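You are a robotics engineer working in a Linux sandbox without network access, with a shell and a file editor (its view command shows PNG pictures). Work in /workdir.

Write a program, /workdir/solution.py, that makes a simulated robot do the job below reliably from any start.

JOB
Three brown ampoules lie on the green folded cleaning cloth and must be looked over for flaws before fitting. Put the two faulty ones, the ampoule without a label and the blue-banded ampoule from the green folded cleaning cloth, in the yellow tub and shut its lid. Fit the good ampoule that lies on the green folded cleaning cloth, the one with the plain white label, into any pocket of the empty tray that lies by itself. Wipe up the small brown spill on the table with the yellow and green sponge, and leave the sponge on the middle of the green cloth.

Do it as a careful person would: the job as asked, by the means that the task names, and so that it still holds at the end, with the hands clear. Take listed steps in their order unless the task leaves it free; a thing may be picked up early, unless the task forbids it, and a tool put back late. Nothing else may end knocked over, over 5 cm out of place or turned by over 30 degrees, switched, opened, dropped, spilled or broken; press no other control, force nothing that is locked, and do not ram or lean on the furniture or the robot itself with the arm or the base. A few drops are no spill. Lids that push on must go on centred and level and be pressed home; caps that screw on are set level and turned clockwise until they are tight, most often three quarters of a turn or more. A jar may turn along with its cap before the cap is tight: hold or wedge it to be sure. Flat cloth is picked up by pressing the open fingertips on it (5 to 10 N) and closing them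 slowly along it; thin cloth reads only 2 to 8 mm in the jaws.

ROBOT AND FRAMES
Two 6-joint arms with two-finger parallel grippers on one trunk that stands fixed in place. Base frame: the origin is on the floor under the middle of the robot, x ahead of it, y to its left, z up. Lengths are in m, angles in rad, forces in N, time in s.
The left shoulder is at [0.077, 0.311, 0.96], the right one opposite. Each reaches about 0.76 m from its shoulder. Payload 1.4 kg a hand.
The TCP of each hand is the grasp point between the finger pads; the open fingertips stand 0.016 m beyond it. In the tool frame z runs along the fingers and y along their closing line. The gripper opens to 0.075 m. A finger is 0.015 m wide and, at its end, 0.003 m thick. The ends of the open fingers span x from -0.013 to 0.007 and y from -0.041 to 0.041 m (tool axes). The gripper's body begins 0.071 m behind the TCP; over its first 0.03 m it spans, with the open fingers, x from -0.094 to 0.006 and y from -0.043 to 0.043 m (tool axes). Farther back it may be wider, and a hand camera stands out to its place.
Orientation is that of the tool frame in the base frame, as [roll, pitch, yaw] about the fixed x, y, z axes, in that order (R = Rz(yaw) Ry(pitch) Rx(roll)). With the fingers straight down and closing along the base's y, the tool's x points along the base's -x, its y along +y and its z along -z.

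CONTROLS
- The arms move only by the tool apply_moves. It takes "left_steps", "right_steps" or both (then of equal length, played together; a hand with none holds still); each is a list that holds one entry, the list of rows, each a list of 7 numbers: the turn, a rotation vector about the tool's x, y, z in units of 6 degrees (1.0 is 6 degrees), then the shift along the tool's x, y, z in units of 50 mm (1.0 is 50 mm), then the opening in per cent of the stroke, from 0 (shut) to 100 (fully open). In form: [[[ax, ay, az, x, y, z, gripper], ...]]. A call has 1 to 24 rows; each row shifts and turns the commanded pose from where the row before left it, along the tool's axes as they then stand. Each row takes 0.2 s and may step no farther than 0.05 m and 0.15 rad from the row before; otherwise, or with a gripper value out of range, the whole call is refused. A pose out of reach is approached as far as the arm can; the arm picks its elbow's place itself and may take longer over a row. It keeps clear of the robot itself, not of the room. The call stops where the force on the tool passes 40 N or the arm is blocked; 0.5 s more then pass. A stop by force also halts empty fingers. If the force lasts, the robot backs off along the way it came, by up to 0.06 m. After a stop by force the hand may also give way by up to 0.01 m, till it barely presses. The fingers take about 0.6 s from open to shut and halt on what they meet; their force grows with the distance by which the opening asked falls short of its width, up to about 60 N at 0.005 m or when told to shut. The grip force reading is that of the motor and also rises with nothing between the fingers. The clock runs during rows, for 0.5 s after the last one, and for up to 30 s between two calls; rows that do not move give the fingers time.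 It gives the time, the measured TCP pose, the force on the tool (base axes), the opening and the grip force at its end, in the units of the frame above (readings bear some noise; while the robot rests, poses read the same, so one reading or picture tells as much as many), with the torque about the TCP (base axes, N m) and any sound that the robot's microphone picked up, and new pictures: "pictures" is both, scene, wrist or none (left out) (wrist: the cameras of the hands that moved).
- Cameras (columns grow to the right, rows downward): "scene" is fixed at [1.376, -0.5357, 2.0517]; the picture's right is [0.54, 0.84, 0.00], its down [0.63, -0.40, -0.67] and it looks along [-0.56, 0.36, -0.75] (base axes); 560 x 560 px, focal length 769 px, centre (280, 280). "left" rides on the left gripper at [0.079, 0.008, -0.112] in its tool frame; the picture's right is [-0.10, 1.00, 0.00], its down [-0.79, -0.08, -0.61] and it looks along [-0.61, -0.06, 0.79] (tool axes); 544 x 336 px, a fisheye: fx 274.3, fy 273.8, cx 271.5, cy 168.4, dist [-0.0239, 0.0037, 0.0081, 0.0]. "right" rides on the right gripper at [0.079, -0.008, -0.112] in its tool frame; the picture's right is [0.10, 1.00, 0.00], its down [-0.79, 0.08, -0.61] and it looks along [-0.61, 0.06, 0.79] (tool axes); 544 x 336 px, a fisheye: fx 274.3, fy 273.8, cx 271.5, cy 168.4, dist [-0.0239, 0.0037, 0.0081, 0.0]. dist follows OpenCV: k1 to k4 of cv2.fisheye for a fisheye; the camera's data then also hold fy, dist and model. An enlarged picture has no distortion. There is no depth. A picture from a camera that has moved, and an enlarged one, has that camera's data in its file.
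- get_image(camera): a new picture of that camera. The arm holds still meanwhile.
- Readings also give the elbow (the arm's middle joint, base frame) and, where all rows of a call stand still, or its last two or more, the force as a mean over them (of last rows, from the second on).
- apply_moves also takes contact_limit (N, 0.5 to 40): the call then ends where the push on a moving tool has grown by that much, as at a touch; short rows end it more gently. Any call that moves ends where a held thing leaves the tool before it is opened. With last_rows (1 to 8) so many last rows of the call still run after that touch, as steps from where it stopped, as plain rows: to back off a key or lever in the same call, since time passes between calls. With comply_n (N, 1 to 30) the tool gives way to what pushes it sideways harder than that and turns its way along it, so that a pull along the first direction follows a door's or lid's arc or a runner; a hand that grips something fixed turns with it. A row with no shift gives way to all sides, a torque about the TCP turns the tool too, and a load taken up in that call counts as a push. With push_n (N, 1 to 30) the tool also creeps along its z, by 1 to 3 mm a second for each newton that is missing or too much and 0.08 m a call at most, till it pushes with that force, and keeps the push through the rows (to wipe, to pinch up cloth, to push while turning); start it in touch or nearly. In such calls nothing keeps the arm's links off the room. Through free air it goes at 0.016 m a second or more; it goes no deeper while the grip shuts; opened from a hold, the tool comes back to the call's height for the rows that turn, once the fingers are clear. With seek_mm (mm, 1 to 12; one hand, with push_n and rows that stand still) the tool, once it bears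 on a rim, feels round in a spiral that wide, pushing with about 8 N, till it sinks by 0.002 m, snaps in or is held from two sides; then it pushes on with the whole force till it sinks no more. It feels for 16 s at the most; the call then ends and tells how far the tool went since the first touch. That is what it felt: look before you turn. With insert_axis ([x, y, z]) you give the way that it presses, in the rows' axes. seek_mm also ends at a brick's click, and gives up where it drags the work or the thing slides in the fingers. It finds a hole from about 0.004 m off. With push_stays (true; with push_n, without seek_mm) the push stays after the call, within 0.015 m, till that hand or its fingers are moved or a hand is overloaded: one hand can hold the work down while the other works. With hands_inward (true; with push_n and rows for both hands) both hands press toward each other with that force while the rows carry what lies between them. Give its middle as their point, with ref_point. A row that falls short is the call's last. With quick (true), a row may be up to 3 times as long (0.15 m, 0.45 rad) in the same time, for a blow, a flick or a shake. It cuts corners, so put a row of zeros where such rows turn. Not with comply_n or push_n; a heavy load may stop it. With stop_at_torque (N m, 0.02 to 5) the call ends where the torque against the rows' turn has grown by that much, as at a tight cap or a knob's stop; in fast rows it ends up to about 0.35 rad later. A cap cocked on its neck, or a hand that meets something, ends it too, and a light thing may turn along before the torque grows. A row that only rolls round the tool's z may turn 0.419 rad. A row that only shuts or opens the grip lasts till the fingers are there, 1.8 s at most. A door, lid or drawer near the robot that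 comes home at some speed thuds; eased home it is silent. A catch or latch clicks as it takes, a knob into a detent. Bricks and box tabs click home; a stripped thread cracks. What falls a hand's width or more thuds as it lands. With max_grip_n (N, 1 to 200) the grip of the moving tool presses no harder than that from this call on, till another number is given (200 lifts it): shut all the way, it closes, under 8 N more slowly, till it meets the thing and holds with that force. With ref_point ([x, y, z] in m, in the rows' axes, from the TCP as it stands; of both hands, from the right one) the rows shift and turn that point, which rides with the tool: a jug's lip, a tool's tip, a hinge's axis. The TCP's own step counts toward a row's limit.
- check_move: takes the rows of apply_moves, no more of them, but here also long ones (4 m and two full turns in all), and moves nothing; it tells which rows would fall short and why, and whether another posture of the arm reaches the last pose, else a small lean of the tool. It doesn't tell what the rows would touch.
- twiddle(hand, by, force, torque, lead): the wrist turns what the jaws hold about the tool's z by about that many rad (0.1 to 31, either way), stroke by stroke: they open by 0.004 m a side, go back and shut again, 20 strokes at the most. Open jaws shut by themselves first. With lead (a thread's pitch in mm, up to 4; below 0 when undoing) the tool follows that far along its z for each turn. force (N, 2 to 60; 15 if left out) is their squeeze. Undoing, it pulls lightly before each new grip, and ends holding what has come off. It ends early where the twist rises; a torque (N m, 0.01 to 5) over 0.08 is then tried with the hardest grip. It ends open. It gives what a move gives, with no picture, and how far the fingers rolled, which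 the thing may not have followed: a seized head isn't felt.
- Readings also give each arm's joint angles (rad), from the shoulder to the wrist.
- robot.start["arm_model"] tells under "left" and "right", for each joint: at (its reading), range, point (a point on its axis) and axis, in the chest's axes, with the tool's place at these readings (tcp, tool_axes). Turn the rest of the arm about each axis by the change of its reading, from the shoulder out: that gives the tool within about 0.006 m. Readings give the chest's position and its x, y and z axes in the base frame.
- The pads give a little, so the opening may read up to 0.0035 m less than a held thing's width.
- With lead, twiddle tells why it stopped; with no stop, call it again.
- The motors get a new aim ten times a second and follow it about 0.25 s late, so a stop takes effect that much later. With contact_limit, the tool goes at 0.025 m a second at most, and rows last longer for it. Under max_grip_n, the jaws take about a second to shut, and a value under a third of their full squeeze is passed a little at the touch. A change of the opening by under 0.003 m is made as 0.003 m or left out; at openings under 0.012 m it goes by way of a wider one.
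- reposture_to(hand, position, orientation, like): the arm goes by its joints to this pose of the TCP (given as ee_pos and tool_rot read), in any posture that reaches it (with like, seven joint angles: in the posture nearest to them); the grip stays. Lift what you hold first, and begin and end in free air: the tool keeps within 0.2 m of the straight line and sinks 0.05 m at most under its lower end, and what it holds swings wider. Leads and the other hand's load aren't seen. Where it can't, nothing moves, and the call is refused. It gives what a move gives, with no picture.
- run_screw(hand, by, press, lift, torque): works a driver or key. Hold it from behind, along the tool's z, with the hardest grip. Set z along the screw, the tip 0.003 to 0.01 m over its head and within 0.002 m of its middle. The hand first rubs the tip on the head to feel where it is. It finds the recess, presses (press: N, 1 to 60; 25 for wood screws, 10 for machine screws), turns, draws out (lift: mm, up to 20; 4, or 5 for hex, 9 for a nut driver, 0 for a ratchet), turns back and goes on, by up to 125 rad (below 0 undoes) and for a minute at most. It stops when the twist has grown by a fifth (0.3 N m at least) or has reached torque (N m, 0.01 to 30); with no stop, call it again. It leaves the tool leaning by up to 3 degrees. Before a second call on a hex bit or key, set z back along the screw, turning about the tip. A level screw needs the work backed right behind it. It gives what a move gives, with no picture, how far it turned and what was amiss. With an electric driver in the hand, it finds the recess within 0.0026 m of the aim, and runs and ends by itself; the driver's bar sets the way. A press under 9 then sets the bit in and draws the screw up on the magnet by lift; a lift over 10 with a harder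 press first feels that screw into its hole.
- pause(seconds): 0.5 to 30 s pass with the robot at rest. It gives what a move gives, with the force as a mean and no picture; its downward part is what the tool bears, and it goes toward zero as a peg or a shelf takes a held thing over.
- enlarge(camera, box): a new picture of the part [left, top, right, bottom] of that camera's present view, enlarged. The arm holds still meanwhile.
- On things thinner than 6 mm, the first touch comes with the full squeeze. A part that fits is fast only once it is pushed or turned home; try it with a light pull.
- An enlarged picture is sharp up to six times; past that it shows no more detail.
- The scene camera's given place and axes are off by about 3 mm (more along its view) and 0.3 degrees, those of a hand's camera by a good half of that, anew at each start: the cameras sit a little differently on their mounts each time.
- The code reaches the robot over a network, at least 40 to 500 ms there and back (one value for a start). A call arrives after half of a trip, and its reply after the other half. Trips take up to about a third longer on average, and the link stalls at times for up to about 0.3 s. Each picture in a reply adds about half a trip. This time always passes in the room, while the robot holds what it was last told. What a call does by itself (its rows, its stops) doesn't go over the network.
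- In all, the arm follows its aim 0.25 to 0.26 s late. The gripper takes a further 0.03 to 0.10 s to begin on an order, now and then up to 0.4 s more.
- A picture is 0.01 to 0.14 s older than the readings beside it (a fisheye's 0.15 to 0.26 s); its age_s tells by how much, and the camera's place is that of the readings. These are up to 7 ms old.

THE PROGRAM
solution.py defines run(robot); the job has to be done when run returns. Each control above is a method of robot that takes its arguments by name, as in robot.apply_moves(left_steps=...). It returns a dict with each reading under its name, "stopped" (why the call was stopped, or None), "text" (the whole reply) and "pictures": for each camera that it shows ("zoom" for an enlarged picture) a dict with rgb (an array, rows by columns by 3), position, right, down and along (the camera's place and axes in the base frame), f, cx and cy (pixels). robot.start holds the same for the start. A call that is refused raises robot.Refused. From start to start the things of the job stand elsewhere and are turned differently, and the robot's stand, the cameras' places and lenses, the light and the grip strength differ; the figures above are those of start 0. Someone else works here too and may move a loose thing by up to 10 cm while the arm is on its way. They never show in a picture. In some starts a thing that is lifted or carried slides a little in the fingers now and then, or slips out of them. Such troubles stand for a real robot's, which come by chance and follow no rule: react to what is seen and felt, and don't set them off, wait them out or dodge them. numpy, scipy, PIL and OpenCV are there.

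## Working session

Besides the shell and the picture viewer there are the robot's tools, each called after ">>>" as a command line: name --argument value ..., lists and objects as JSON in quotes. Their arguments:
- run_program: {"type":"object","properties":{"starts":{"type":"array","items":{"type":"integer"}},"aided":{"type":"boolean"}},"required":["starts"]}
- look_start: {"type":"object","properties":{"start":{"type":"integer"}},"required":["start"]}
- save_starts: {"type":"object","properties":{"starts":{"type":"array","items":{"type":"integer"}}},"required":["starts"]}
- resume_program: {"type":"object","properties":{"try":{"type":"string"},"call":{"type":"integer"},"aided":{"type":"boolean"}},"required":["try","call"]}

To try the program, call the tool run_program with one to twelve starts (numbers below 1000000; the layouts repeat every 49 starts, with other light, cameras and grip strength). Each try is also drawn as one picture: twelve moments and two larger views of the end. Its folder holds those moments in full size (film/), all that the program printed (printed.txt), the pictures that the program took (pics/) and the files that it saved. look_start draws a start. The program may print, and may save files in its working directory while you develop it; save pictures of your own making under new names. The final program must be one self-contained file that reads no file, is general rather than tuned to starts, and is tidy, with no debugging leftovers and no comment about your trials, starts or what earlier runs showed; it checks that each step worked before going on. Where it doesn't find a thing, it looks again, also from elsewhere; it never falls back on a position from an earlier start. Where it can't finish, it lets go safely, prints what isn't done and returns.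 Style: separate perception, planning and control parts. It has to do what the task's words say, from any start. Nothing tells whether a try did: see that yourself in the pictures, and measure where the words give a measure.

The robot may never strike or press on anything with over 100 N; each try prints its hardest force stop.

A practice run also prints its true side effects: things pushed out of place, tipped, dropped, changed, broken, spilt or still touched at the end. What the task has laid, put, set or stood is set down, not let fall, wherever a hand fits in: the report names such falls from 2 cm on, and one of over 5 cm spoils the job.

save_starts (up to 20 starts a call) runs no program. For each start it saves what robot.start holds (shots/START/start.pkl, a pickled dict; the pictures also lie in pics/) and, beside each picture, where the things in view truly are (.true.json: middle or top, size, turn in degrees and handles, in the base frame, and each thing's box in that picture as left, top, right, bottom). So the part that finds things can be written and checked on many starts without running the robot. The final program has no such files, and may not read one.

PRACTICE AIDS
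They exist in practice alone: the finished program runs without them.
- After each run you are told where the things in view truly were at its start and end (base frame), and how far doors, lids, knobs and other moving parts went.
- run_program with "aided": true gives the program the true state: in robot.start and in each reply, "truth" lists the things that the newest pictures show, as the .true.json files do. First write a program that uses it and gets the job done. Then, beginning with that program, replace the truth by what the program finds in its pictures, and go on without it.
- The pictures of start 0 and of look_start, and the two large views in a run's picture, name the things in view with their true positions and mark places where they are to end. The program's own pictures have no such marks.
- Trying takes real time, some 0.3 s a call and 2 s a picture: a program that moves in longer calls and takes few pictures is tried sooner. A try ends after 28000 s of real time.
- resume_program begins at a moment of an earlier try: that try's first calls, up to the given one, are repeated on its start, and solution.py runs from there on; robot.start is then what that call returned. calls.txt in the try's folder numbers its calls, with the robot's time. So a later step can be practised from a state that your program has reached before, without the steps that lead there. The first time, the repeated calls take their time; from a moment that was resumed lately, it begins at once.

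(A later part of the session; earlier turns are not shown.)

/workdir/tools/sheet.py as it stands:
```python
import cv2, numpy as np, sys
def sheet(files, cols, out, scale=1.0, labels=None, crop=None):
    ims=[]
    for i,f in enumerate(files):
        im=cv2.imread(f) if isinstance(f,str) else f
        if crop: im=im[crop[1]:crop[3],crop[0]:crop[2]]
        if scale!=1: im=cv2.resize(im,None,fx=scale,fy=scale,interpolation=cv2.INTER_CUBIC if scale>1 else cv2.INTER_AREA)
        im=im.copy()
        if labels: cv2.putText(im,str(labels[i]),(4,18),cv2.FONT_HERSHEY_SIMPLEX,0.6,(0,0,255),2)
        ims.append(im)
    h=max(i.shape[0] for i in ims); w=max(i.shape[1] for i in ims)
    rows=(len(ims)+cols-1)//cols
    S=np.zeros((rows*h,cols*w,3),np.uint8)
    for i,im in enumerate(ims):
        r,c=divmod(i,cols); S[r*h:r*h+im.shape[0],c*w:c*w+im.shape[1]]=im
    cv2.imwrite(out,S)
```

```bash
cd /workdir; grep -v "^left_\|^chest\|^right_" runs/005_start12/printed.txt | cut -c1-900 | head -40; ls runs/005_start12/pics | grep png; python3 -c "
import sys,glob; sys.path.insert(0,'tools')
from sheet import sheet
f=sorted(glob.glob('runs/005_start12/pics/*.png'))[3:]
print(f)
sheet(f,4,'view/a.png',scale=0.9)
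"
```

```text
dict_keys(['unlabelled ampoule', 'blue-banded ampoule', 'reject tub lid', 'ampoule', 'empty ampoule tray', 'sponge', 'folded cleaning cloth', 'yellow reject tub'])
6.09 times; it has an f, cx and cy of its own
time_s: 1.3
right joints allow a turn about the tool's z of: [1.222, -2.967]
stopped None
[0.2672, -0.0511, 1.0118] [3.134, -0.003, -3.14]
2.8 [0.2854, -0.0506, 1.0116] [3.133, 0.0, 3.141] [-5.3, -4.2, -3.1]
3.6 [0.3051, -0.0521, 1.0103] [3.131, 0.002, 3.14] [-2.3, 0.0, -2.1]
4.4 [0.3052, -0.052, 1.0102] [3.131, 0.002, 3.14] [-3.0, -2.2, -2.2]
5.2 [0.3052, -0.052, 1.0102] [3.131, 0.002, 3.14] [-3.9, -2.2, -1.2]
6.0 [0.3052, -0.052, 1.0103] [3.131, 0.002, 3.14] [-3.4, -1.9, -2.9]
6.8 [0.3053, -0.052, 1.0103] [3.131, 0.002, 3.14] [-3.6, -2.3, -1.6]
7.6 [0.305, -0.0519, 1.0106] [3.131, 0.002, 3.14] [-4.2, -2.5, -1.9]
8.4 [0.305, -0.051, 1.0115] [3.131, 0.003, -3.141] [-3.1, -2.9, -2.6]
9.2 [0.3051, -0.0511, 1.0115] [3.13, 0.003, -3.141] [-3.2, -1.9, -2.2]
10.0 [0.3049, -0.0503, 1.0115] [3.13, 0.003, -3.14] [0.9, -0.4, 0.0]
10.8 [0.3047, -0.0501, 1.0114] [3.13, 0.003, -3.14] [-4.2, -3.7, -2.6]
11.5 [0.3047, -0.0501, 1.0114] [3.13, 0.003, -3.14] [-3.5, -2.2, -2.1]
12.3 [0.3048, -0.0502, 1.0114] [3.13, 0.003, -3.14] [-1.9, -1.2, -1.1]
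13.2 [0.3052, -0.0505, 1.0115] [3.13, 0.003, -3.141] [-0.5, -1.3, -0.6]
14.0 [0.3054, -0.0507, 1.0114] [3.13, 0.003, -3.141] [-1.1, -0.6, 0.5]
14.8 [0.3059, -0.0512, 1.0114] [3.13, 0.003, 3.14] [0.2, -0.2, 0.8]
15.6 [0.3063, -0.0517, 1.0112] [3.13, 0.003, 3.14] [1.6, 1.1, 2.3]
16.4 [0.3056, -0.0524, 1.01] [3.133, 0.0, 3.14] [2.8, 2.7, 3.5]
17.2 [0.3056, -0.0524, 1.01] [3.133, 0.0, 3.14] [1.7, 2.2, 0.6]
18.0 [0.3066, -0.0539, 1.0096] [3.133, 0.0, 3.138] [5.4, 5.3, 2.9]
{'stopped': None, 'text': 'right hand would fall short: row 1 (row 1: joint 4 at its end (1 is at the shoulder); short by 0.39 m and 0.0 rad; no clear posture reaches the last pose from here)', 'right hand would fall short': 'row 1 (row 1: joint 4 at its end (1 is at the shoulder); short by 0.39 m and 0.0 rad; no clear posture reaches the last pose from here)', 'truth': [{'name': 'unlabelled ampoule', 'centre': [0.446, 0.27, 0.745], 'size': [0.01, 0.05, 0.011], 'yaw': -90.0, 'tilt': 0, 'foot_top_z': [0.74, 0.751]}, {'name': 'blue-banded ampoule', 'centre': [0.446, 0.22, 0.745], 'size': [0.01, 0.05, 0.011], 'yaw': -90.0, 'tilt': 0, 'foot_top_z': [0.74, 0.751]}, {'name': 'reject tub lid', 'centre': [0.567, 0.068, 0.856], 'handles': [[0.585, 0.085, 0.899]], 'moves': 'turns', 'axis': [-0.7, 0.72, 0.0], 'pivot': [0.549, 0.05, 0.815], 'now': 120.2, 'shut_open': [0.0, 125.0]}, {'name': 'ampoule
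time_s: 19.4
right joints allow a turn about the tool's z of: [1.396, -2.793]
stopped None
{'position': array([ 0.2258, -0.0634,  1.0256]), 'right': array([-0.0956,  0.9953,  0.0154]), 'down': array([0.7806, 0.0654, 0.6215]), 'along': array([ 0.6176,  0.0714, -0.7832]), 'f': 658.8, 'cx': 270.4, 'cy': 326.4, 'age_s': 0.194, 'rgb': (544, 544, 3)}
{'position': array([ 0.2258, -0.0634,  1.0257]), 'right': array([-0.0956,  0.9953,  0.0153]), 'down': array([0.7807, 0.0654, 0.6215]), 'along': array([ 0.6176,  0.0714, -0.7833]), 'f': 126.8, 'cx': 271.8, 'cy': 271.8, 'age_s': 0.191, 'rgb': (544, 544, 3)}
time_s: 21.0
right joints allow a turn about the tool's z of: [1.396, -2.793]
stopped None
{'position': array([ 0.2256, -0.0639,  1.0257]), 'right': array([-0.1004,  0.9948,  0.0148]), 'down': array([0.7804, 0.0695, 0.6215]), 'along': array([ 0.6172,  0.0739, -0.7833]), 'f': 1442.2, 'cx': 269.1, 'cy': 374.0, 'age_s': 0.194, 'rgb': (544, 544, 3)}
000_left.png
000_right.png
000_scene.png
001_zoom.png
002_zoom.png
003_zoom.png
004_zoom.png
031_right.png
031_scene.png
032_zoom.png
033_zoom.png
034_right.png
035_zoom.png
['runs/005_start12/pics/001_zoom.png', 'runs/005_start12/pics/002_zoom.png', 'runs/005_start12/pics/003_zoom.png', 'runs/005_start12/pics/004_zoom.png', 'runs/005_start12/pics/031_right.png', 'runs/005_start12/pics/031_scene.png', 'runs/005_start12/pics/032_zoom.png', 'runs/005_start12/pics/033_zoom.png', 'runs/005_start12/pics/034_right.png', 'runs/005_start12/pics/035_zoom.png']
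```

View /workdir/view/a.png

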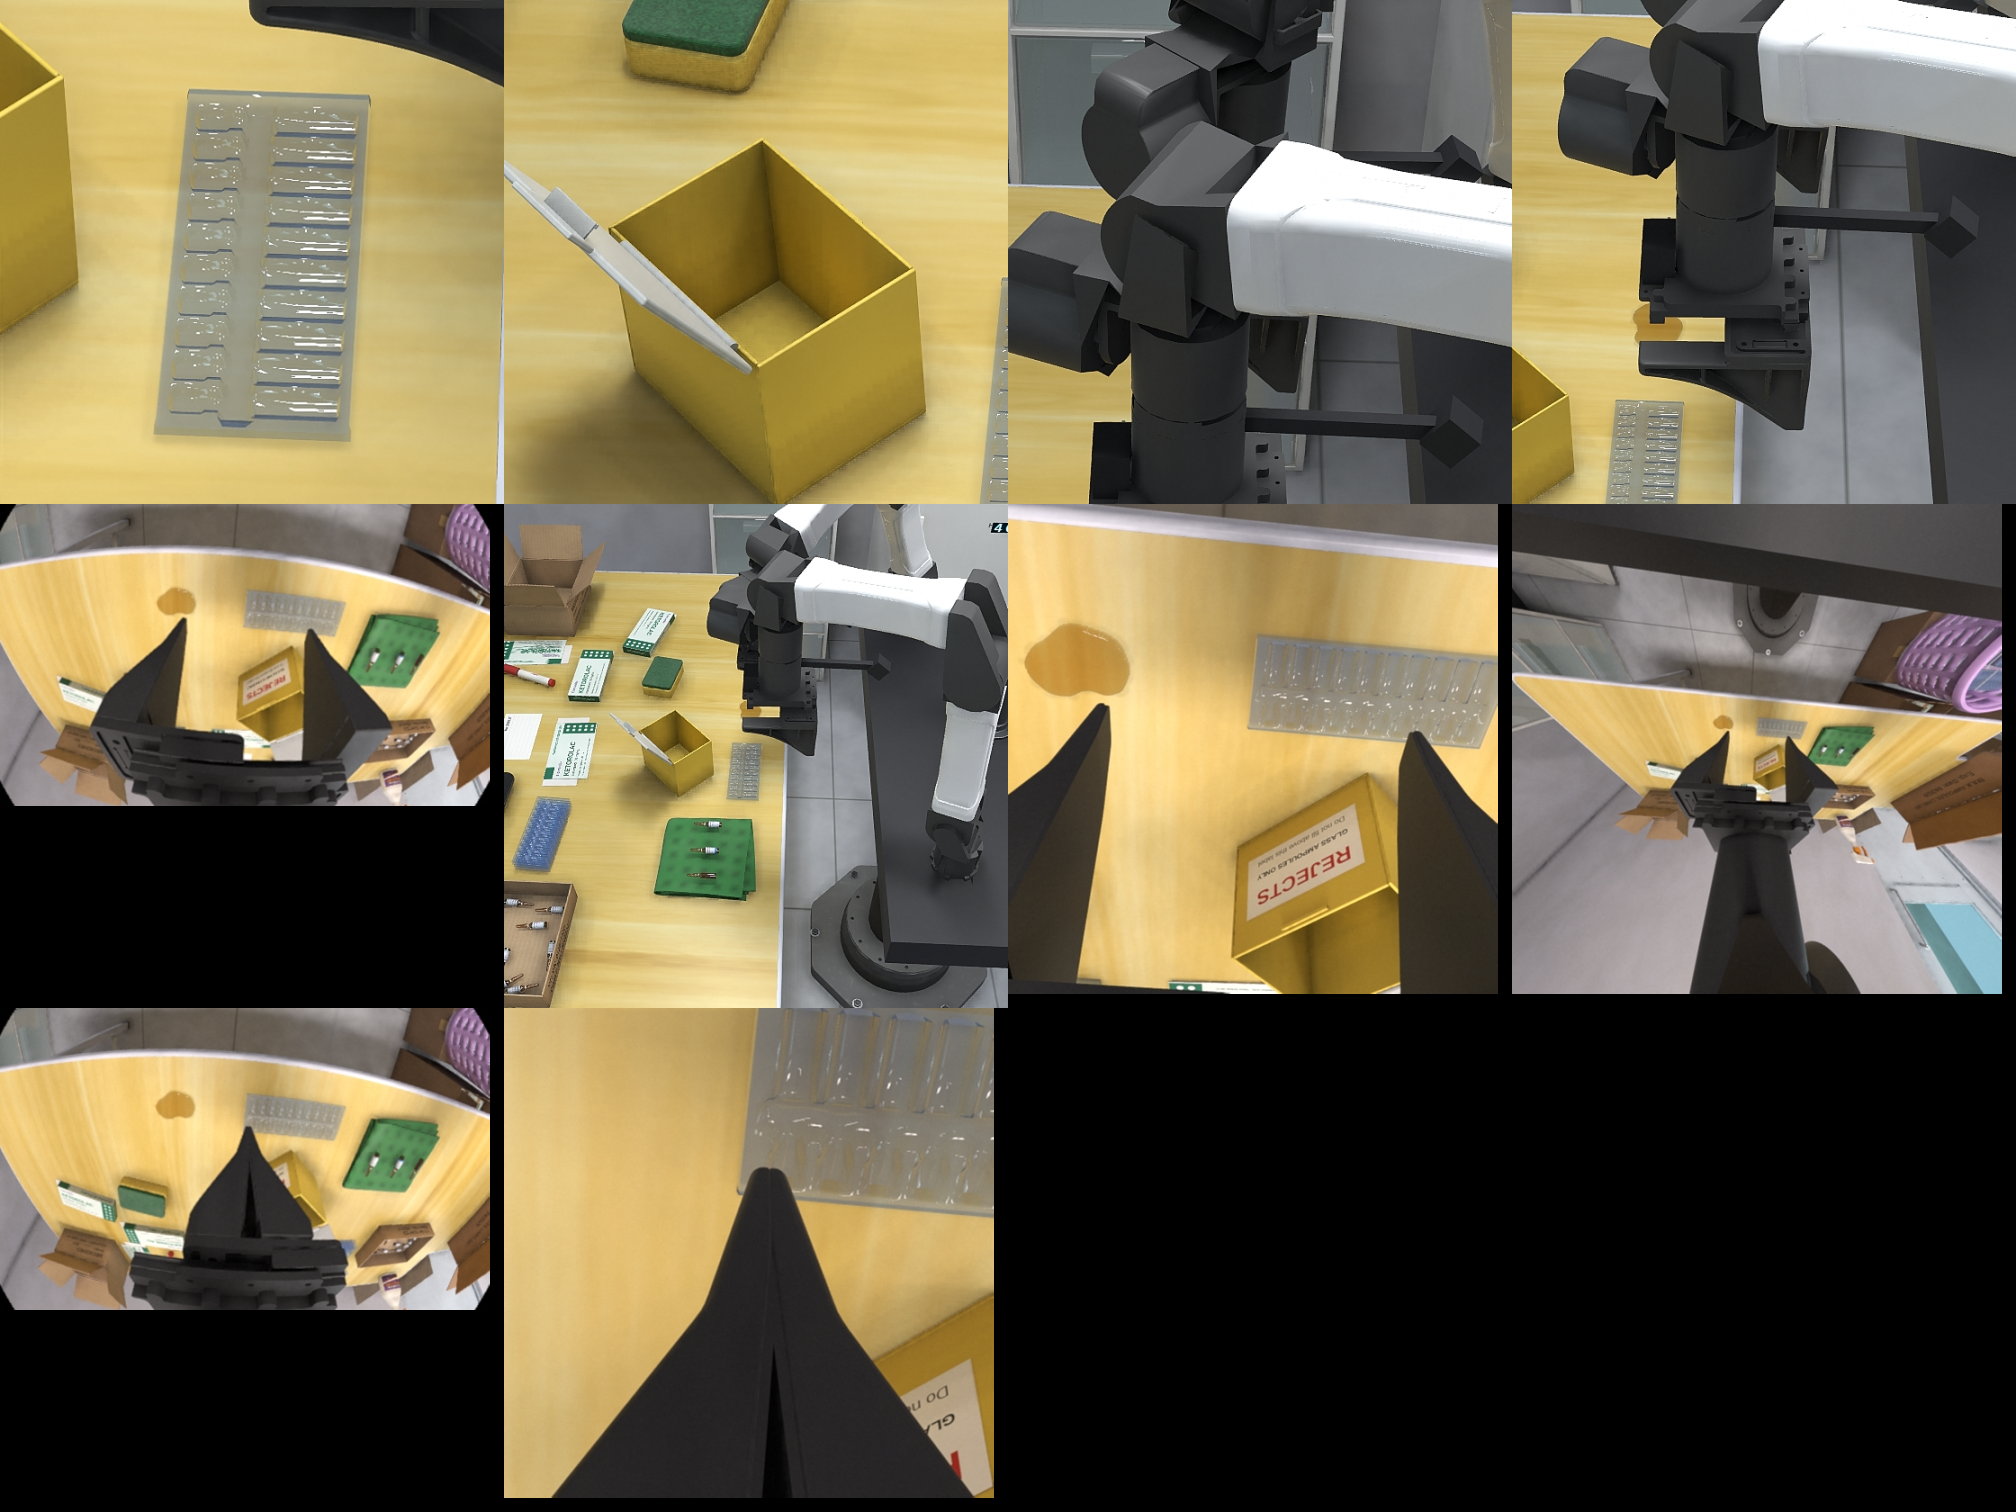

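```bash
cd /workdir; python3 - <<'EOF'
import pickle,numpy as np
np.set_printoptions(precision=4,suppress=True)
from scipy.spatial.transform import Rotation as Rot
def fk_all(m,q):
    R=np.eye(3); t=np.zeros(3); P=[];A=[]
    for i in range(7):
        p=np.array(m['point'][i]);a=np.array(m['axis'][i])
        P.append(R@p+t);A.append(R@a)
        if np.linalg.norm(a)>0:
            r=Rot.from_rotvec(a/np.linalg.norm(a)*(q[i]-m['at'][i])).as_matrix()
            t=R@(p-r@p)+t; R=R@r
    return np.array(P),np.array(A),R@np.array(m['tcp'])+t,R@np.array(m['tool_axes']).T
for i in [0,12,30]:
  s=pickle.load(open(f'shots/{i}/start.pkl','rb'))
  for h in ['left','right']:
    m=s['arm_model'][h]
    P,A,t,R=fk_all(m,[0,0,0,np.pi/2,np.pi/2,np.pi/2,0])
    if i==0: print(h,m['range']);print(np.hstack([P,A]))
    print(t,R.ravel())
for i in range(0,49,4):
  s=pickle.load(open(f'shots/{i}/start.pkl','rb'))
  print(i,s['left_ee_pos'],s['right_ee_pos'],s['right_tool_rot'],s['chest position'],s['pictures']['scene']['position'],s['pictures']['scene']['f'],s['pictures']['left']['f'])
for i in [11,19,21,24,42]:
    import json
    print(i,[x for x in json.load(open(f'shots/{i}/pics/000_scene.true.json'))['things'] if 'tub' in x['name']])
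EOF
```

```text
left [[-2.58309, 3.01942], [-1.53589, 2.05949], [0.0, 0.0], [0.03491, 3.05433], [-1.53589, 1.53589], [0.03491, 3.10669], [-2.05949, 2.05949]]
[[ 0.06    0.3    -0.0409  0.      0.     -1.    ]
 [ 0.08    0.2999 -0.      0.      1.      0.    ]
 [ 0.08    0.2999 -0.      0.      0.      0.    ]
 [ 0.08    0.3     0.264   0.      1.      0.    ]
 [ 0.325   0.3     0.324   0.      1.      0.    ]
 [ 0.3645  0.3     0.2499  1.     -0.      0.    ]
 [ 0.325   0.3     0.2147 -0.     -0.0001  1.    ]]
[0.281  0.3    0.0837] [-1.      0.0001  0.      0.0001  1.      0.0001  0.      0.0001 -1.    ]
right [[-2.58309, 3.01942], [-1.53589, 2.05949], [0.0, 0.0], [0.03491, 3.05433], [-1.53589, 1.53589], [0.03491, 3.10669], [-2.05949, 2.05949]]
[[ 0.06   -0.3    -0.0409  0.      0.      1.    ]
 [ 0.08   -0.3     0.     -0.      1.      0.    ]
 [ 0.08   -0.3     0.      0.      0.      0.    ]
 [ 0.08   -0.3     0.264  -0.      1.      0.    ]
 [ 0.325  -0.3     0.3241 -0.      1.      0.    ]
 [ 0.3645 -0.3     0.25   -1.     -0.     -0.0001]
 [ 0.325  -0.3     0.2148  0.0001 -0.0001 -1.    ]]
[ 0.281  -0.3     0.0837] [-1.     -0.0001  0.0001 -0.0001  1.     -0.0001 -0.0001 -0.0001 -1.    ]
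[0.281  0.3    0.0837] [-1. -0.  0. -0.  1.  0.  0.  0. -1.]
[ 0.281  -0.3     0.0836] [-1.     -0.0001 -0.0001 -0.      1.     -0.0001  0.0001 -0.0001 -1.    ]
[0.2811 0.3    0.0837] [-1.      0.0001  0.0002 -0.      1.      0.     -0.0001  0.0001 -1.    ]
[ 0.281  -0.2999  0.0837] [-1.     -0.0001 -0.0001 -0.0001  1.      0.0001  0.0001  0.0001 -1.    ]
0 [0.2663, 0.4612, 1.0099] [0.3066, -0.1301, 1.0116] [3.135, 0.002, -3.14] [-0.0002, -0.0, 0.9602] [ 1.376  -0.5357  2.0517] 769.3 274.3
4 [0.2817, 0.1783, 1.0112] [0.2634, -0.0603, 1.0115] [-3.138, -0.012, -3.138] [0.0, 0.0001, 0.96] [0.9137 0.483  1.3757] 619.2 274.3
8 [0.3048, 0.1334, 1.0121] [0.2525, -0.1012, 1.012] [3.134, -0.002, -3.138] [0.0001, -0.0, 0.9599] [0.5906 0.6344 1.3378] 544.9 274.3
12 [0.2813, 0.178, 1.0116] [0.2672, -0.0512, 1.0117] [3.134, -0.003, -3.14] [0.0, 0.0, 0.9601] [0.3211 0.8874 1.7321] 769.3 274.3
16 [0.2933, 0.1581, 1.0116] [0.3015, -0.1413, 1.0117] [3.133, 0.0, -3.14] [0.0, -0.0, 0.9599] [0.9925 0.4224 1.329 ] 570.3 274.3
20 [0.2705, 0.4554, 1.0107] [0.3018, -0.1394, 1.0117] [3.135, -0.002, -3.138] [-0.0001, -0.0001, 0.96] [ 0.7905 -0.5869  1.4258] 579.4 274.3
24 [0.2787, 0.4394, 1.008] [0.2829, -0.1728, 1.011] [-3.138, -0.014, -3.14] [-0.0, 0.0002, 0.9602] [1.3533 0.1144 1.8055] 769.3 274.3
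28 [0.3, 0.1477, 1.0116] [0.3018, -0.1399, 1.0116] [3.133, 0.0, -3.14] [0.0002, 0.0001, 0.96] [0.6874 0.4049 1.5479] 600.6 274.3
32 [0.2534, 0.4747, 1.0105] [0.2617, -0.0742, 1.0118] [3.135, -0.002, -3.14] [-0.0, 0.0, 0.9599] [0.4339 0.759  1.4546] 764.9 274.3
36 [0.2682, 0.4521, 1.0094] [0.3055, -0.1323, 1.0109] [-3.127, -0.009, -3.138] [0.0, -0.0, 0.9599] [1.0463 0.2521 1.5517] 673.7 274.3
40 [0.2482, 0.4747, 1.0087] [0.2578, -0.0922, 1.0116] [3.141, 0.007, -3.14] [-0.0001, 0.0002, 0.96] [ 1.0862 -0.1885  1.3326] 655.5 274.3
44 [0.2626, 0.465, 1.0108] [0.3007, -0.1521, 1.0145] [3.136, 0.019, -3.141] [-0.0, 0.0001, 0.9599] [0.7349 0.6332 1.6035] 687.6 274.3
48 [0.243, 0.4899, 1.0093] [0.2652, -0.0668, 1.0116] [3.141, 0.007, -3.138] [-0.0001, -0.0, 0.96] [0.9899 0.5195 1.4564] 466.3 274.3
11 [{'name': 'yellow reject tub', 'top': [0.668, 0.037, 0.723], 'size': [0.1, 0.075], 'yaw': -139.0}, {'name': 'reject tub lid', 'centre': [0.714, -0.016, 0.856], 'handles': [[0.73, -0.035, 0.899]], 'moves': 'turns', 'axis': [0.76, 0.65, 0.0], 'pivot': [0.697, 0.003, 0.815], 'now': 120.2, 'shut_open': [0.0, 125.0], 'box': [86, 389, 165, 503]}]
19 [{'name': 'yellow reject tub', 'top': [0.674, -0.088, 0.723], 'size': [0.1, 0.075], 'yaw': 28.0}, {'name': 'reject tub lid', 'centre': [0.641, -0.026, 0.856], 'handles': [[0.629, -0.005, 0.899]], 'moves': 'turns', 'axis': [-0.88, -0.47, 0.0], 'pivot': [0.653, -0.049, 0.815], 'now': 120.2, 'shut_open': [0.0, 125.0], 'box': [355, 252, 424, 329]}]
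21 [{'name': 'reject tub lid', 'centre': [0.553, -0.047, 0.856], 'handles': [[0.529, -0.048, 0.899]], 'moves': 'turns', 'axis': [0.03, -1.0, 0.0], 'pivot': [0.579, -0.046, 0.815], 'now': 120.2, 'shut_open': [0.0, 125.0], 'box': [171, 189, 217, 283]}]
24 [{'name': 'yellow reject tub', 'top': [0.655, -0.117, 0.723], 'size': [0.1, 0.075], 'yaw': -128.0}, {'name': 'reject tub lid', 'centre': [0.71, -0.16, 0.856], 'handles': [[0.729, -0.175, 0.899]], 'moves': 'turns', 'axis': [0.62, 0.79, 0.0], 'pivot': [0.69, -0.145, 0.815], 'now': 120.2, 'shut_open': [0.0, 125.0], 'box': [164, 355, 234, 418]}]
42 [{'name': 'reject tub lid', 'centre': [0.628, -0.069, 0.856], 'handles': [[0.616, -0.048, 0.899]], 'moves': 'turns', 'axis': [-0.86, -0.51, 0.0], 'pivot': [0.641, -0.091, 0.815], 'now': 120.2, 'shut_open': [0.0, 125.0], 'box': [145, 282, 203, 370]}]
```

```bash
cd /workdir; cat > tools/dev.py <<'EOF'
"""Small helpers for exploratory runs (not part of the final program)."""
import numpy as np, pickle
from scipy.spatial.transform import Rotation as Rot
np.set_printoptions(precision=4,suppress=True,linewidth=160)
BASE={'left':np.array([0.06,0.3,0.96]),'right':np.array([0.06,-0.3,0.96])}
def ik(hand,p,R):
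    x,y,z=R.T
    W=np.asarray(p)-0.1662*z-0.044*x-BASE[hand]
    phi=np.arctan2(W[1],W[0]); e=np.array([np.cos(phi),np.sin(phi),0]); n=np.array([-e[1],e[0],0])
    sa=z@n; d=z-sa*n; d/=np.linalg.norm(d)
    J=W-0.0741*d; r=J@e-0.02; h=J[2]; D=np.hypot(r,h)
    L1,L2=0.264,0.2522
    c=(D*D-L1*L1-L2*L2)/(2*L1*L2)
    if abs(c)>1: return None
    bend=np.arccos(c)
    q2=np.arctan2(r,h)-np.arctan2(L2*np.sin(bend),L1+L2*c)
    q3=bend+0.2402
    q4=np.arctan2(-d[2],d@e)-(q2+q3-np.pi/2)
    a=np.cross(n,d)
    q6=np.arctan2(x@np.cross(z,a),x@a)
    q=np.array([phi,q2,q3,q4,np.arcsin(sa),q6])
    ok=(-1.53<q2<2.05)and(0.35<q3<3.05)and abs(q4)<1.53 and abs(q[4])<1.53 and abs(q6)<2.05
    return q if ok else None
def ori(yaw,tilt,lean=0):
    return (Rot.from_euler('z',yaw,degrees=True)*Rot.from_euler('y',-tilt,degrees=True)*Rot.from_euler('x',lean,degrees=True)).as_matrix()@np.diag([-1.,1,-1])
def proj(pic,p):
    d=np.asarray(p)-pic['position']; z=d@pic['along']
    return np.stack([pic['cx']+pic['f']*(d@pic['right'])/z, pic['cy']+pic['f']*(d@pic['down'])/z],-1)
class Dev:
    def __init__(s,robot):
        s.robot=robot; s.r=robot.start; s.g={h:min(100,s.r[h+'_opening']/0.075*100) for h in BASE}; s.log=[]
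        s.scene=robot.start.get('pictures',{}).get('scene')
    def pose(s,h): return np.array(s.r[h+'_ee_pos']),Rot.from_euler('xyz',s.r[h+'_tool_rot']).as_matrix()
    def rows(s,h,p,R,step=0.03,rstep=0.12):
        p0,R0=s.pose(h); rv=Rot.from_matrix(R0.T@R).as_rotvec(); dp=np.asarray(p)-p0
        n=int(max(1,np.ceil(np.linalg.norm(dp)/step),np.ceil(np.linalg.norm(rv)/rstep)))
        out=[]
        for i in range(n):
            Ri=R0@Rot.from_rotvec(rv*i/n).as_matrix()
            out.append([*(np.degrees(rv/n)/6),*(Ri.T@dp/n/0.05),s.g[h]])
        return [[float(v) for v in r] for r in out]
    def send(s,h,rows,**kw):
        for i in range(0,len(rows),24):
            s.r=s.robot.apply_moves(**{h+'_steps':[rows[i:i+24]]},**kw)
            if s.r['stopped']: print('STOPPED',s.r['stopped']); break
        return s.r
    def move(s,h,p,R,n=1,step=0.03,say=True,**kw):
        for k in range(n):
            s.send(h,s.rows(h,p,R,step),**kw)
            p1,R1=s.pose(h)
            if say: print('t%.1f'%s.r['time_s'],h,'to',np.asarray(p),'err mm',((p1-p)*1000).round(1),'deg',np.degrees(Rot.from_matrix(R1@R.T).as_rotvec()).round(1),'F',s.r[h+'_wrist_force'],s.extra())
        return s.r
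    def extra(s):
        return [l for l in s.r['text'].split('\n') if not l.startswith(('left_','right_','time_s','chest')) and 'joints allow' not in l]
    def grip(s,h,g,**kw):
        s.g[h]=g; s.send(h,[[0,0,0,0,0,0,g]],**kw); print('grip',g,s.r[h+'_opening'],s.r[h+'_grip_force'],s.extra())
    def zoom(s,p,half,tag=None):
        pic=s.scene; c=proj(pic,p); hh=min(279,half*pic['f']/((np.asarray(p)-pic['position'])@pic['along']))
        c=np.clip(c,hh,560-hh); return s.enl('scene',[c[0]-hh,c[1]-hh,c[0]+hh,c[1]+hh],tag)
    def enl(s,cam,box,tag=None):
        r=s.robot.enlarge(camera=cam,box=[int(v) for v in box]); z=r['pictures']['zoom']
        s.log.append(dict(tag=tag,cam=cam,pic=z,read={k:v for k,v in s.r.items() if k not in('pictures','text')},truth=r.get('truth')))
        return z
    def save(s): pickle.dump(s.log,open('log.pkl','wb'))
EOF
cat > solution.py <<'EOF'
import sys; sys.path.insert(0,'/workdir/tools')
from dev import *
def run(robot):
    D=Dev(robot)
    cam=D.scene['position']
    D.move('right',[0.28,-0.45,1.02],ori(0,0))
    h='left'
    p=np.array([0.45,0.30,0.93])
    v=p-cam; v/=np.linalg.norm(v)
    for name,ax,sg in [('side',1,-1),('front',0,1),('front2',0,-1),('side2',1,1),('tip',2,-1)]:
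        best=None
        for a in range(0,360,10):
            u=np.cross(v,[0,0,1]);u/=np.linalg.norm(u);w=np.cross(v,u)
            b=np.cos(np.radians(a))*u+np.sin(np.radians(a))*w
            R=np.zeros((3,3));R[:,ax]=sg*v;R[:,(ax+1)%3]=b;R[:,(ax+2)%3]=np.cross(sg*v,b)
            q=ik(h,p,R)
            if q is not None:
                c=np.abs(q[3:]).max()
                if best is None or c<best[0]: best=(c,R,q)
        if best is None: print(name,'none'); continue
        R=best[1]; print(name,best[2])
        try: D.r=robot.reposture_to(hand=h,position=p.tolist(),orientation=Rot.from_matrix(R).as_euler('xyz').tolist())
        except robot.Refused as e: print('refused',e); continue
        print(D.r['left_joint angles'],D.extra())
        D.move(h,p,R,n=2)
        for g in (0,100):
            D.grip(h,g)
            D.zoom(p+R@[-0.02,0,-0.08],0.14,name+str(g))
    D.save()
EOF
```

```text
(no output)
```

>>> run_program --starts '[2]' --aided true

```text
start 2: the program ran to its end; ended at 32 s after 29 calls; force stops 0; side effects: sponge was laid on the spill, not wiped over it; picture: runs/006_start2/film.png
truly, at the start (base frame, m): unlabelled ampoule middle [0.446, 0.22, 0.745], turned -90.0 degrees; yellow reject tub top [0.533, -0.073, 0.723], turned -61.0 degrees; blue-banded ampoule middle [0.446, 0.17, 0.745], turned -90.0 degrees; reject tub lid middle [0.594, -0.039, 0.856], turned to 120.2 degrees (shut 0.0, open 125.0); ampoule middle [0.446, 0.115, 0.745], turned -90.0 degrees; empty ampoule tray top [0.39, -0.03, 0.721], turned -90.0 degrees; sponge middle [0.49, -0.333, 0.736]; folded cleaning cloth middle [0.44, 0.17, 0.73], turned -90.0 degrees; empty ampoule tray middle [0.39, -0.03, 0.723], turned -90.0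 degrees; yellow reject tub middle [0.532, -0.073, 0.767], turned -61.0 degrees; long carton flap middle [0.596, 0.628, 0.874], turned to 128.0 degrees (shut 0.0, open 170.0); short carton flap middle [0.464, 0.791, 0.824], turned to 3.9 degrees (shut 0.0, open 170.0)
truly, at the end (base frame, m): unlabelled ampoule middle [0.446, 0.22, 0.745], turned -90.0 degrees; yellow reject tub top [0.533, -0.073, 0.723], turned -61.0 degrees; blue-banded ampoule middle [0.446, 0.17, 0.745], turned -90.0 degrees; reject tub lid middle [0.594, -0.039, 0.856], turned to 120.2 degrees (shut 0.0, open 125.0); ampoule middle [0.446, 0.115, 0.745], turned -90.0 degrees; empty ampoule tray top [0.39, -0.03, 0.721], turned -90.0 degrees; sponge middle [0.49, -0.333, 0.736]; folded cleaning cloth middle [0.44, 0.17, 0.73], turned -90.0 degrees; ampoule middle [0.667, 0.366, 0.73], turned 4.0 degrees; ampoule middle [0.686, 0.287, 0.73], turned -86.0 degrees; ampoule middle [0.709, 0.316, 0.73], turned -84.0 degrees; shallow ampoule box middle [0.725, 0.35, 0.742], turned -90.0 degrees; ampoule middle [0.696, 0.419, 0.73], turned 108.0 degrees; ampoule middle [0.74, 0.277, 0.73], turned 86.0 degrees; ampoule middle [0.738, 0.382, 0.73], turned -5.0 degrees; ampoule middle [0.72, 0.412, 0.73], turned 127.0 degrees
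truly, parts that move: reject tub lid turns from 0 (shut) to 125 (open) degrees: 120.2 at the start, 120.2 to 120.2 on the way, 120.2 at the end; long carton flap turns from 0 (shut) to 170 (open) degrees: 128 at the start, 128 to 128 on the way, 128 at the end; short carton flap turns from 0 (shut) to 170 (open) degrees: 3.9 at the start, 3.9 to 3.9 on the way, 3.9 at the end; carton side panel turns from 86 (shut) to 0 (open) degrees: 1.2 at the start, 1.2 to 1.2 on the way, 1.2 at the end
t2.7 right to [ 0.28 -0.45  1.02] err mm [1.  0.8 0.6] deg [-0.5 -0.1 -0.1] F [-3.2, 3.1, -2.9] []
side [-0.4285  0.4616  1.9273  0.5246  1.0365  1.0123]
[0.429, 0.449, 0.0, 1.922, 0.52, 2.597, -1.005] []
t5.4 left to [0.45 0.3  0.93] err mm [-0.5 -0.3 -1.1] deg [ 0.2  0.5 -0.3] F [-0.2, -1.5, 2.6] []
t6.3 left to [0.45 0.3  0.93] err mm [-0.6  0.7 -1.5] deg [ 0.4  0.4 -0. ] F [-1.1, -0.6, 0.6] []
grip 0 0.0 45.4 []
grip 100 0.0749 0.0 []
front [-0.0747  0.0505  2.0924  0.3099  0.1767 -0.0027]
[0.077, 0.058, 0.0, 2.091, 0.311, 1.752, -0.002] []
t12.2 left to [0.45 0.3  0.93] err mm [ 0.3 -0.1 -0.6] deg [ 0.   0.2 -0.3] F [3.2, -1.9, -1.0] []
t13.2 left to [0.45 0.3  0.93] err mm [ 0.3 -0.2 -0.5] deg [-0.2  0.1  0.1] F [3.5, -0.1, -0.3] []
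grip 0 0.0 45.5 []
grip 100 0.0749 0.0 []
front2 [-0.4541  0.6658  1.8184  1.1719  1.2628  1.8862]
[0.454, 0.653, 0.0, 1.824, 1.171, 2.82, -1.881] []
t19.6 left to [0.45 0.3  0.93] err mm [ 0.6 -0.1 -2. ] deg [0.2 0.3 0.1] F [-3.1, 6.0, 2.8] []
t20.6 left to [0.45 0.3  0.93] err mm [ 1.  -0.2 -2.1] deg [ 0.2  0.5 -0. ] F [1.1, -1.1, 0.0] []
grip 0 0.0 41.3 []
grip 100 0.0749 0.1 []
side2 [ 0.4053  0.4265  1.8885  0.5973 -0.9185 -0.9482]
[-0.405, 0.419, 0.0, 1.881, 0.607, 0.661, 0.939] []
t27.2 left to [0.45 0.3  0.93] err mm [0.7 0.4 0.9] deg [ 0.3 -0.3  0.1] F [-1.7, -1.7, 2.5] []
t28.2 left to [0.45 0.3  0.93] err mm [-0.7 -1.  -1. ] deg [-0.3  0.1  0. ] F [-0.4, 0.1, 2.3] []
grip 0 0.0 42.9 []
grip 100 0.0746 0.0 []
tip none
```

```bash
cd /workdir; ls runs/006_start2; cat > /tmp/g.py <<'EOF'
import sys; sys.path.insert(0,'/workdir/tools')
from dev import *; from sheet import sheet; import cv2
L=pickle.load(open('runs/006_start2/log.pkl','rb'))
ims=[]
for e in L:
    if e['tag'] not in('side0','side100','front0','front100','side20','front20'): continue
    p=np.array(e['read']['left_ee_pos']);R=Rot.from_euler('xyz',e['read']['left_tool_rot']).as_matrix()
    # resample in the tool plane
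    ax=0 if 'side' in e['tag'] else 1
    u,v=np.meshgrid(np.arange(-0.14,0.14,0.00045),np.arange(-0.25,0.04,0.00045))
    P=p+u[...,None]*R[:,ax]+v[...,None]*R[:,2]
    uv=proj(e['pic'],P).astype(np.float32)
    im=cv2.remap(e['pic']['rgb'][...,::-1].copy(),uv[...,0],uv[...,1],cv2.INTER_LINEAR)
    im=(255*(im/255.)**0.6).astype(np.uint8)
    for a in np.arange(-0.14,0.141,0.02):
        x=int((a+0.14)/0.00045); cv2.line(im,(x,0),(x,700),(0,0,255) if abs(a)<1e-6 else (255,160,0),1); cv2.putText(im,'%d'%round(a*1000),(x+1,12),0,0.35,(0,0,200),1)
    for a in np.arange(-0.24,0.041,0.02):
        y=int((a+0.25)/0.00045); cv2.line(im,(0,y),(700,y),(0,0,255) if abs(a)<1e-6 else (255,160,0),1); cv2.putText(im,'%d'%round(a*1000),(1,y-2),0,0.35,(0,0,200),1)
    cv2.putText(im,e['tag'],(40,40),0,0.7,(0,0,255),2)
    ims.append(im)
sheet(ims,3,'view/a.png')
EOF
python3 /tmp/g.py
```

```text
calls.txt
film
film.png
log.pkl
pics
printed.txt
solution.py
```

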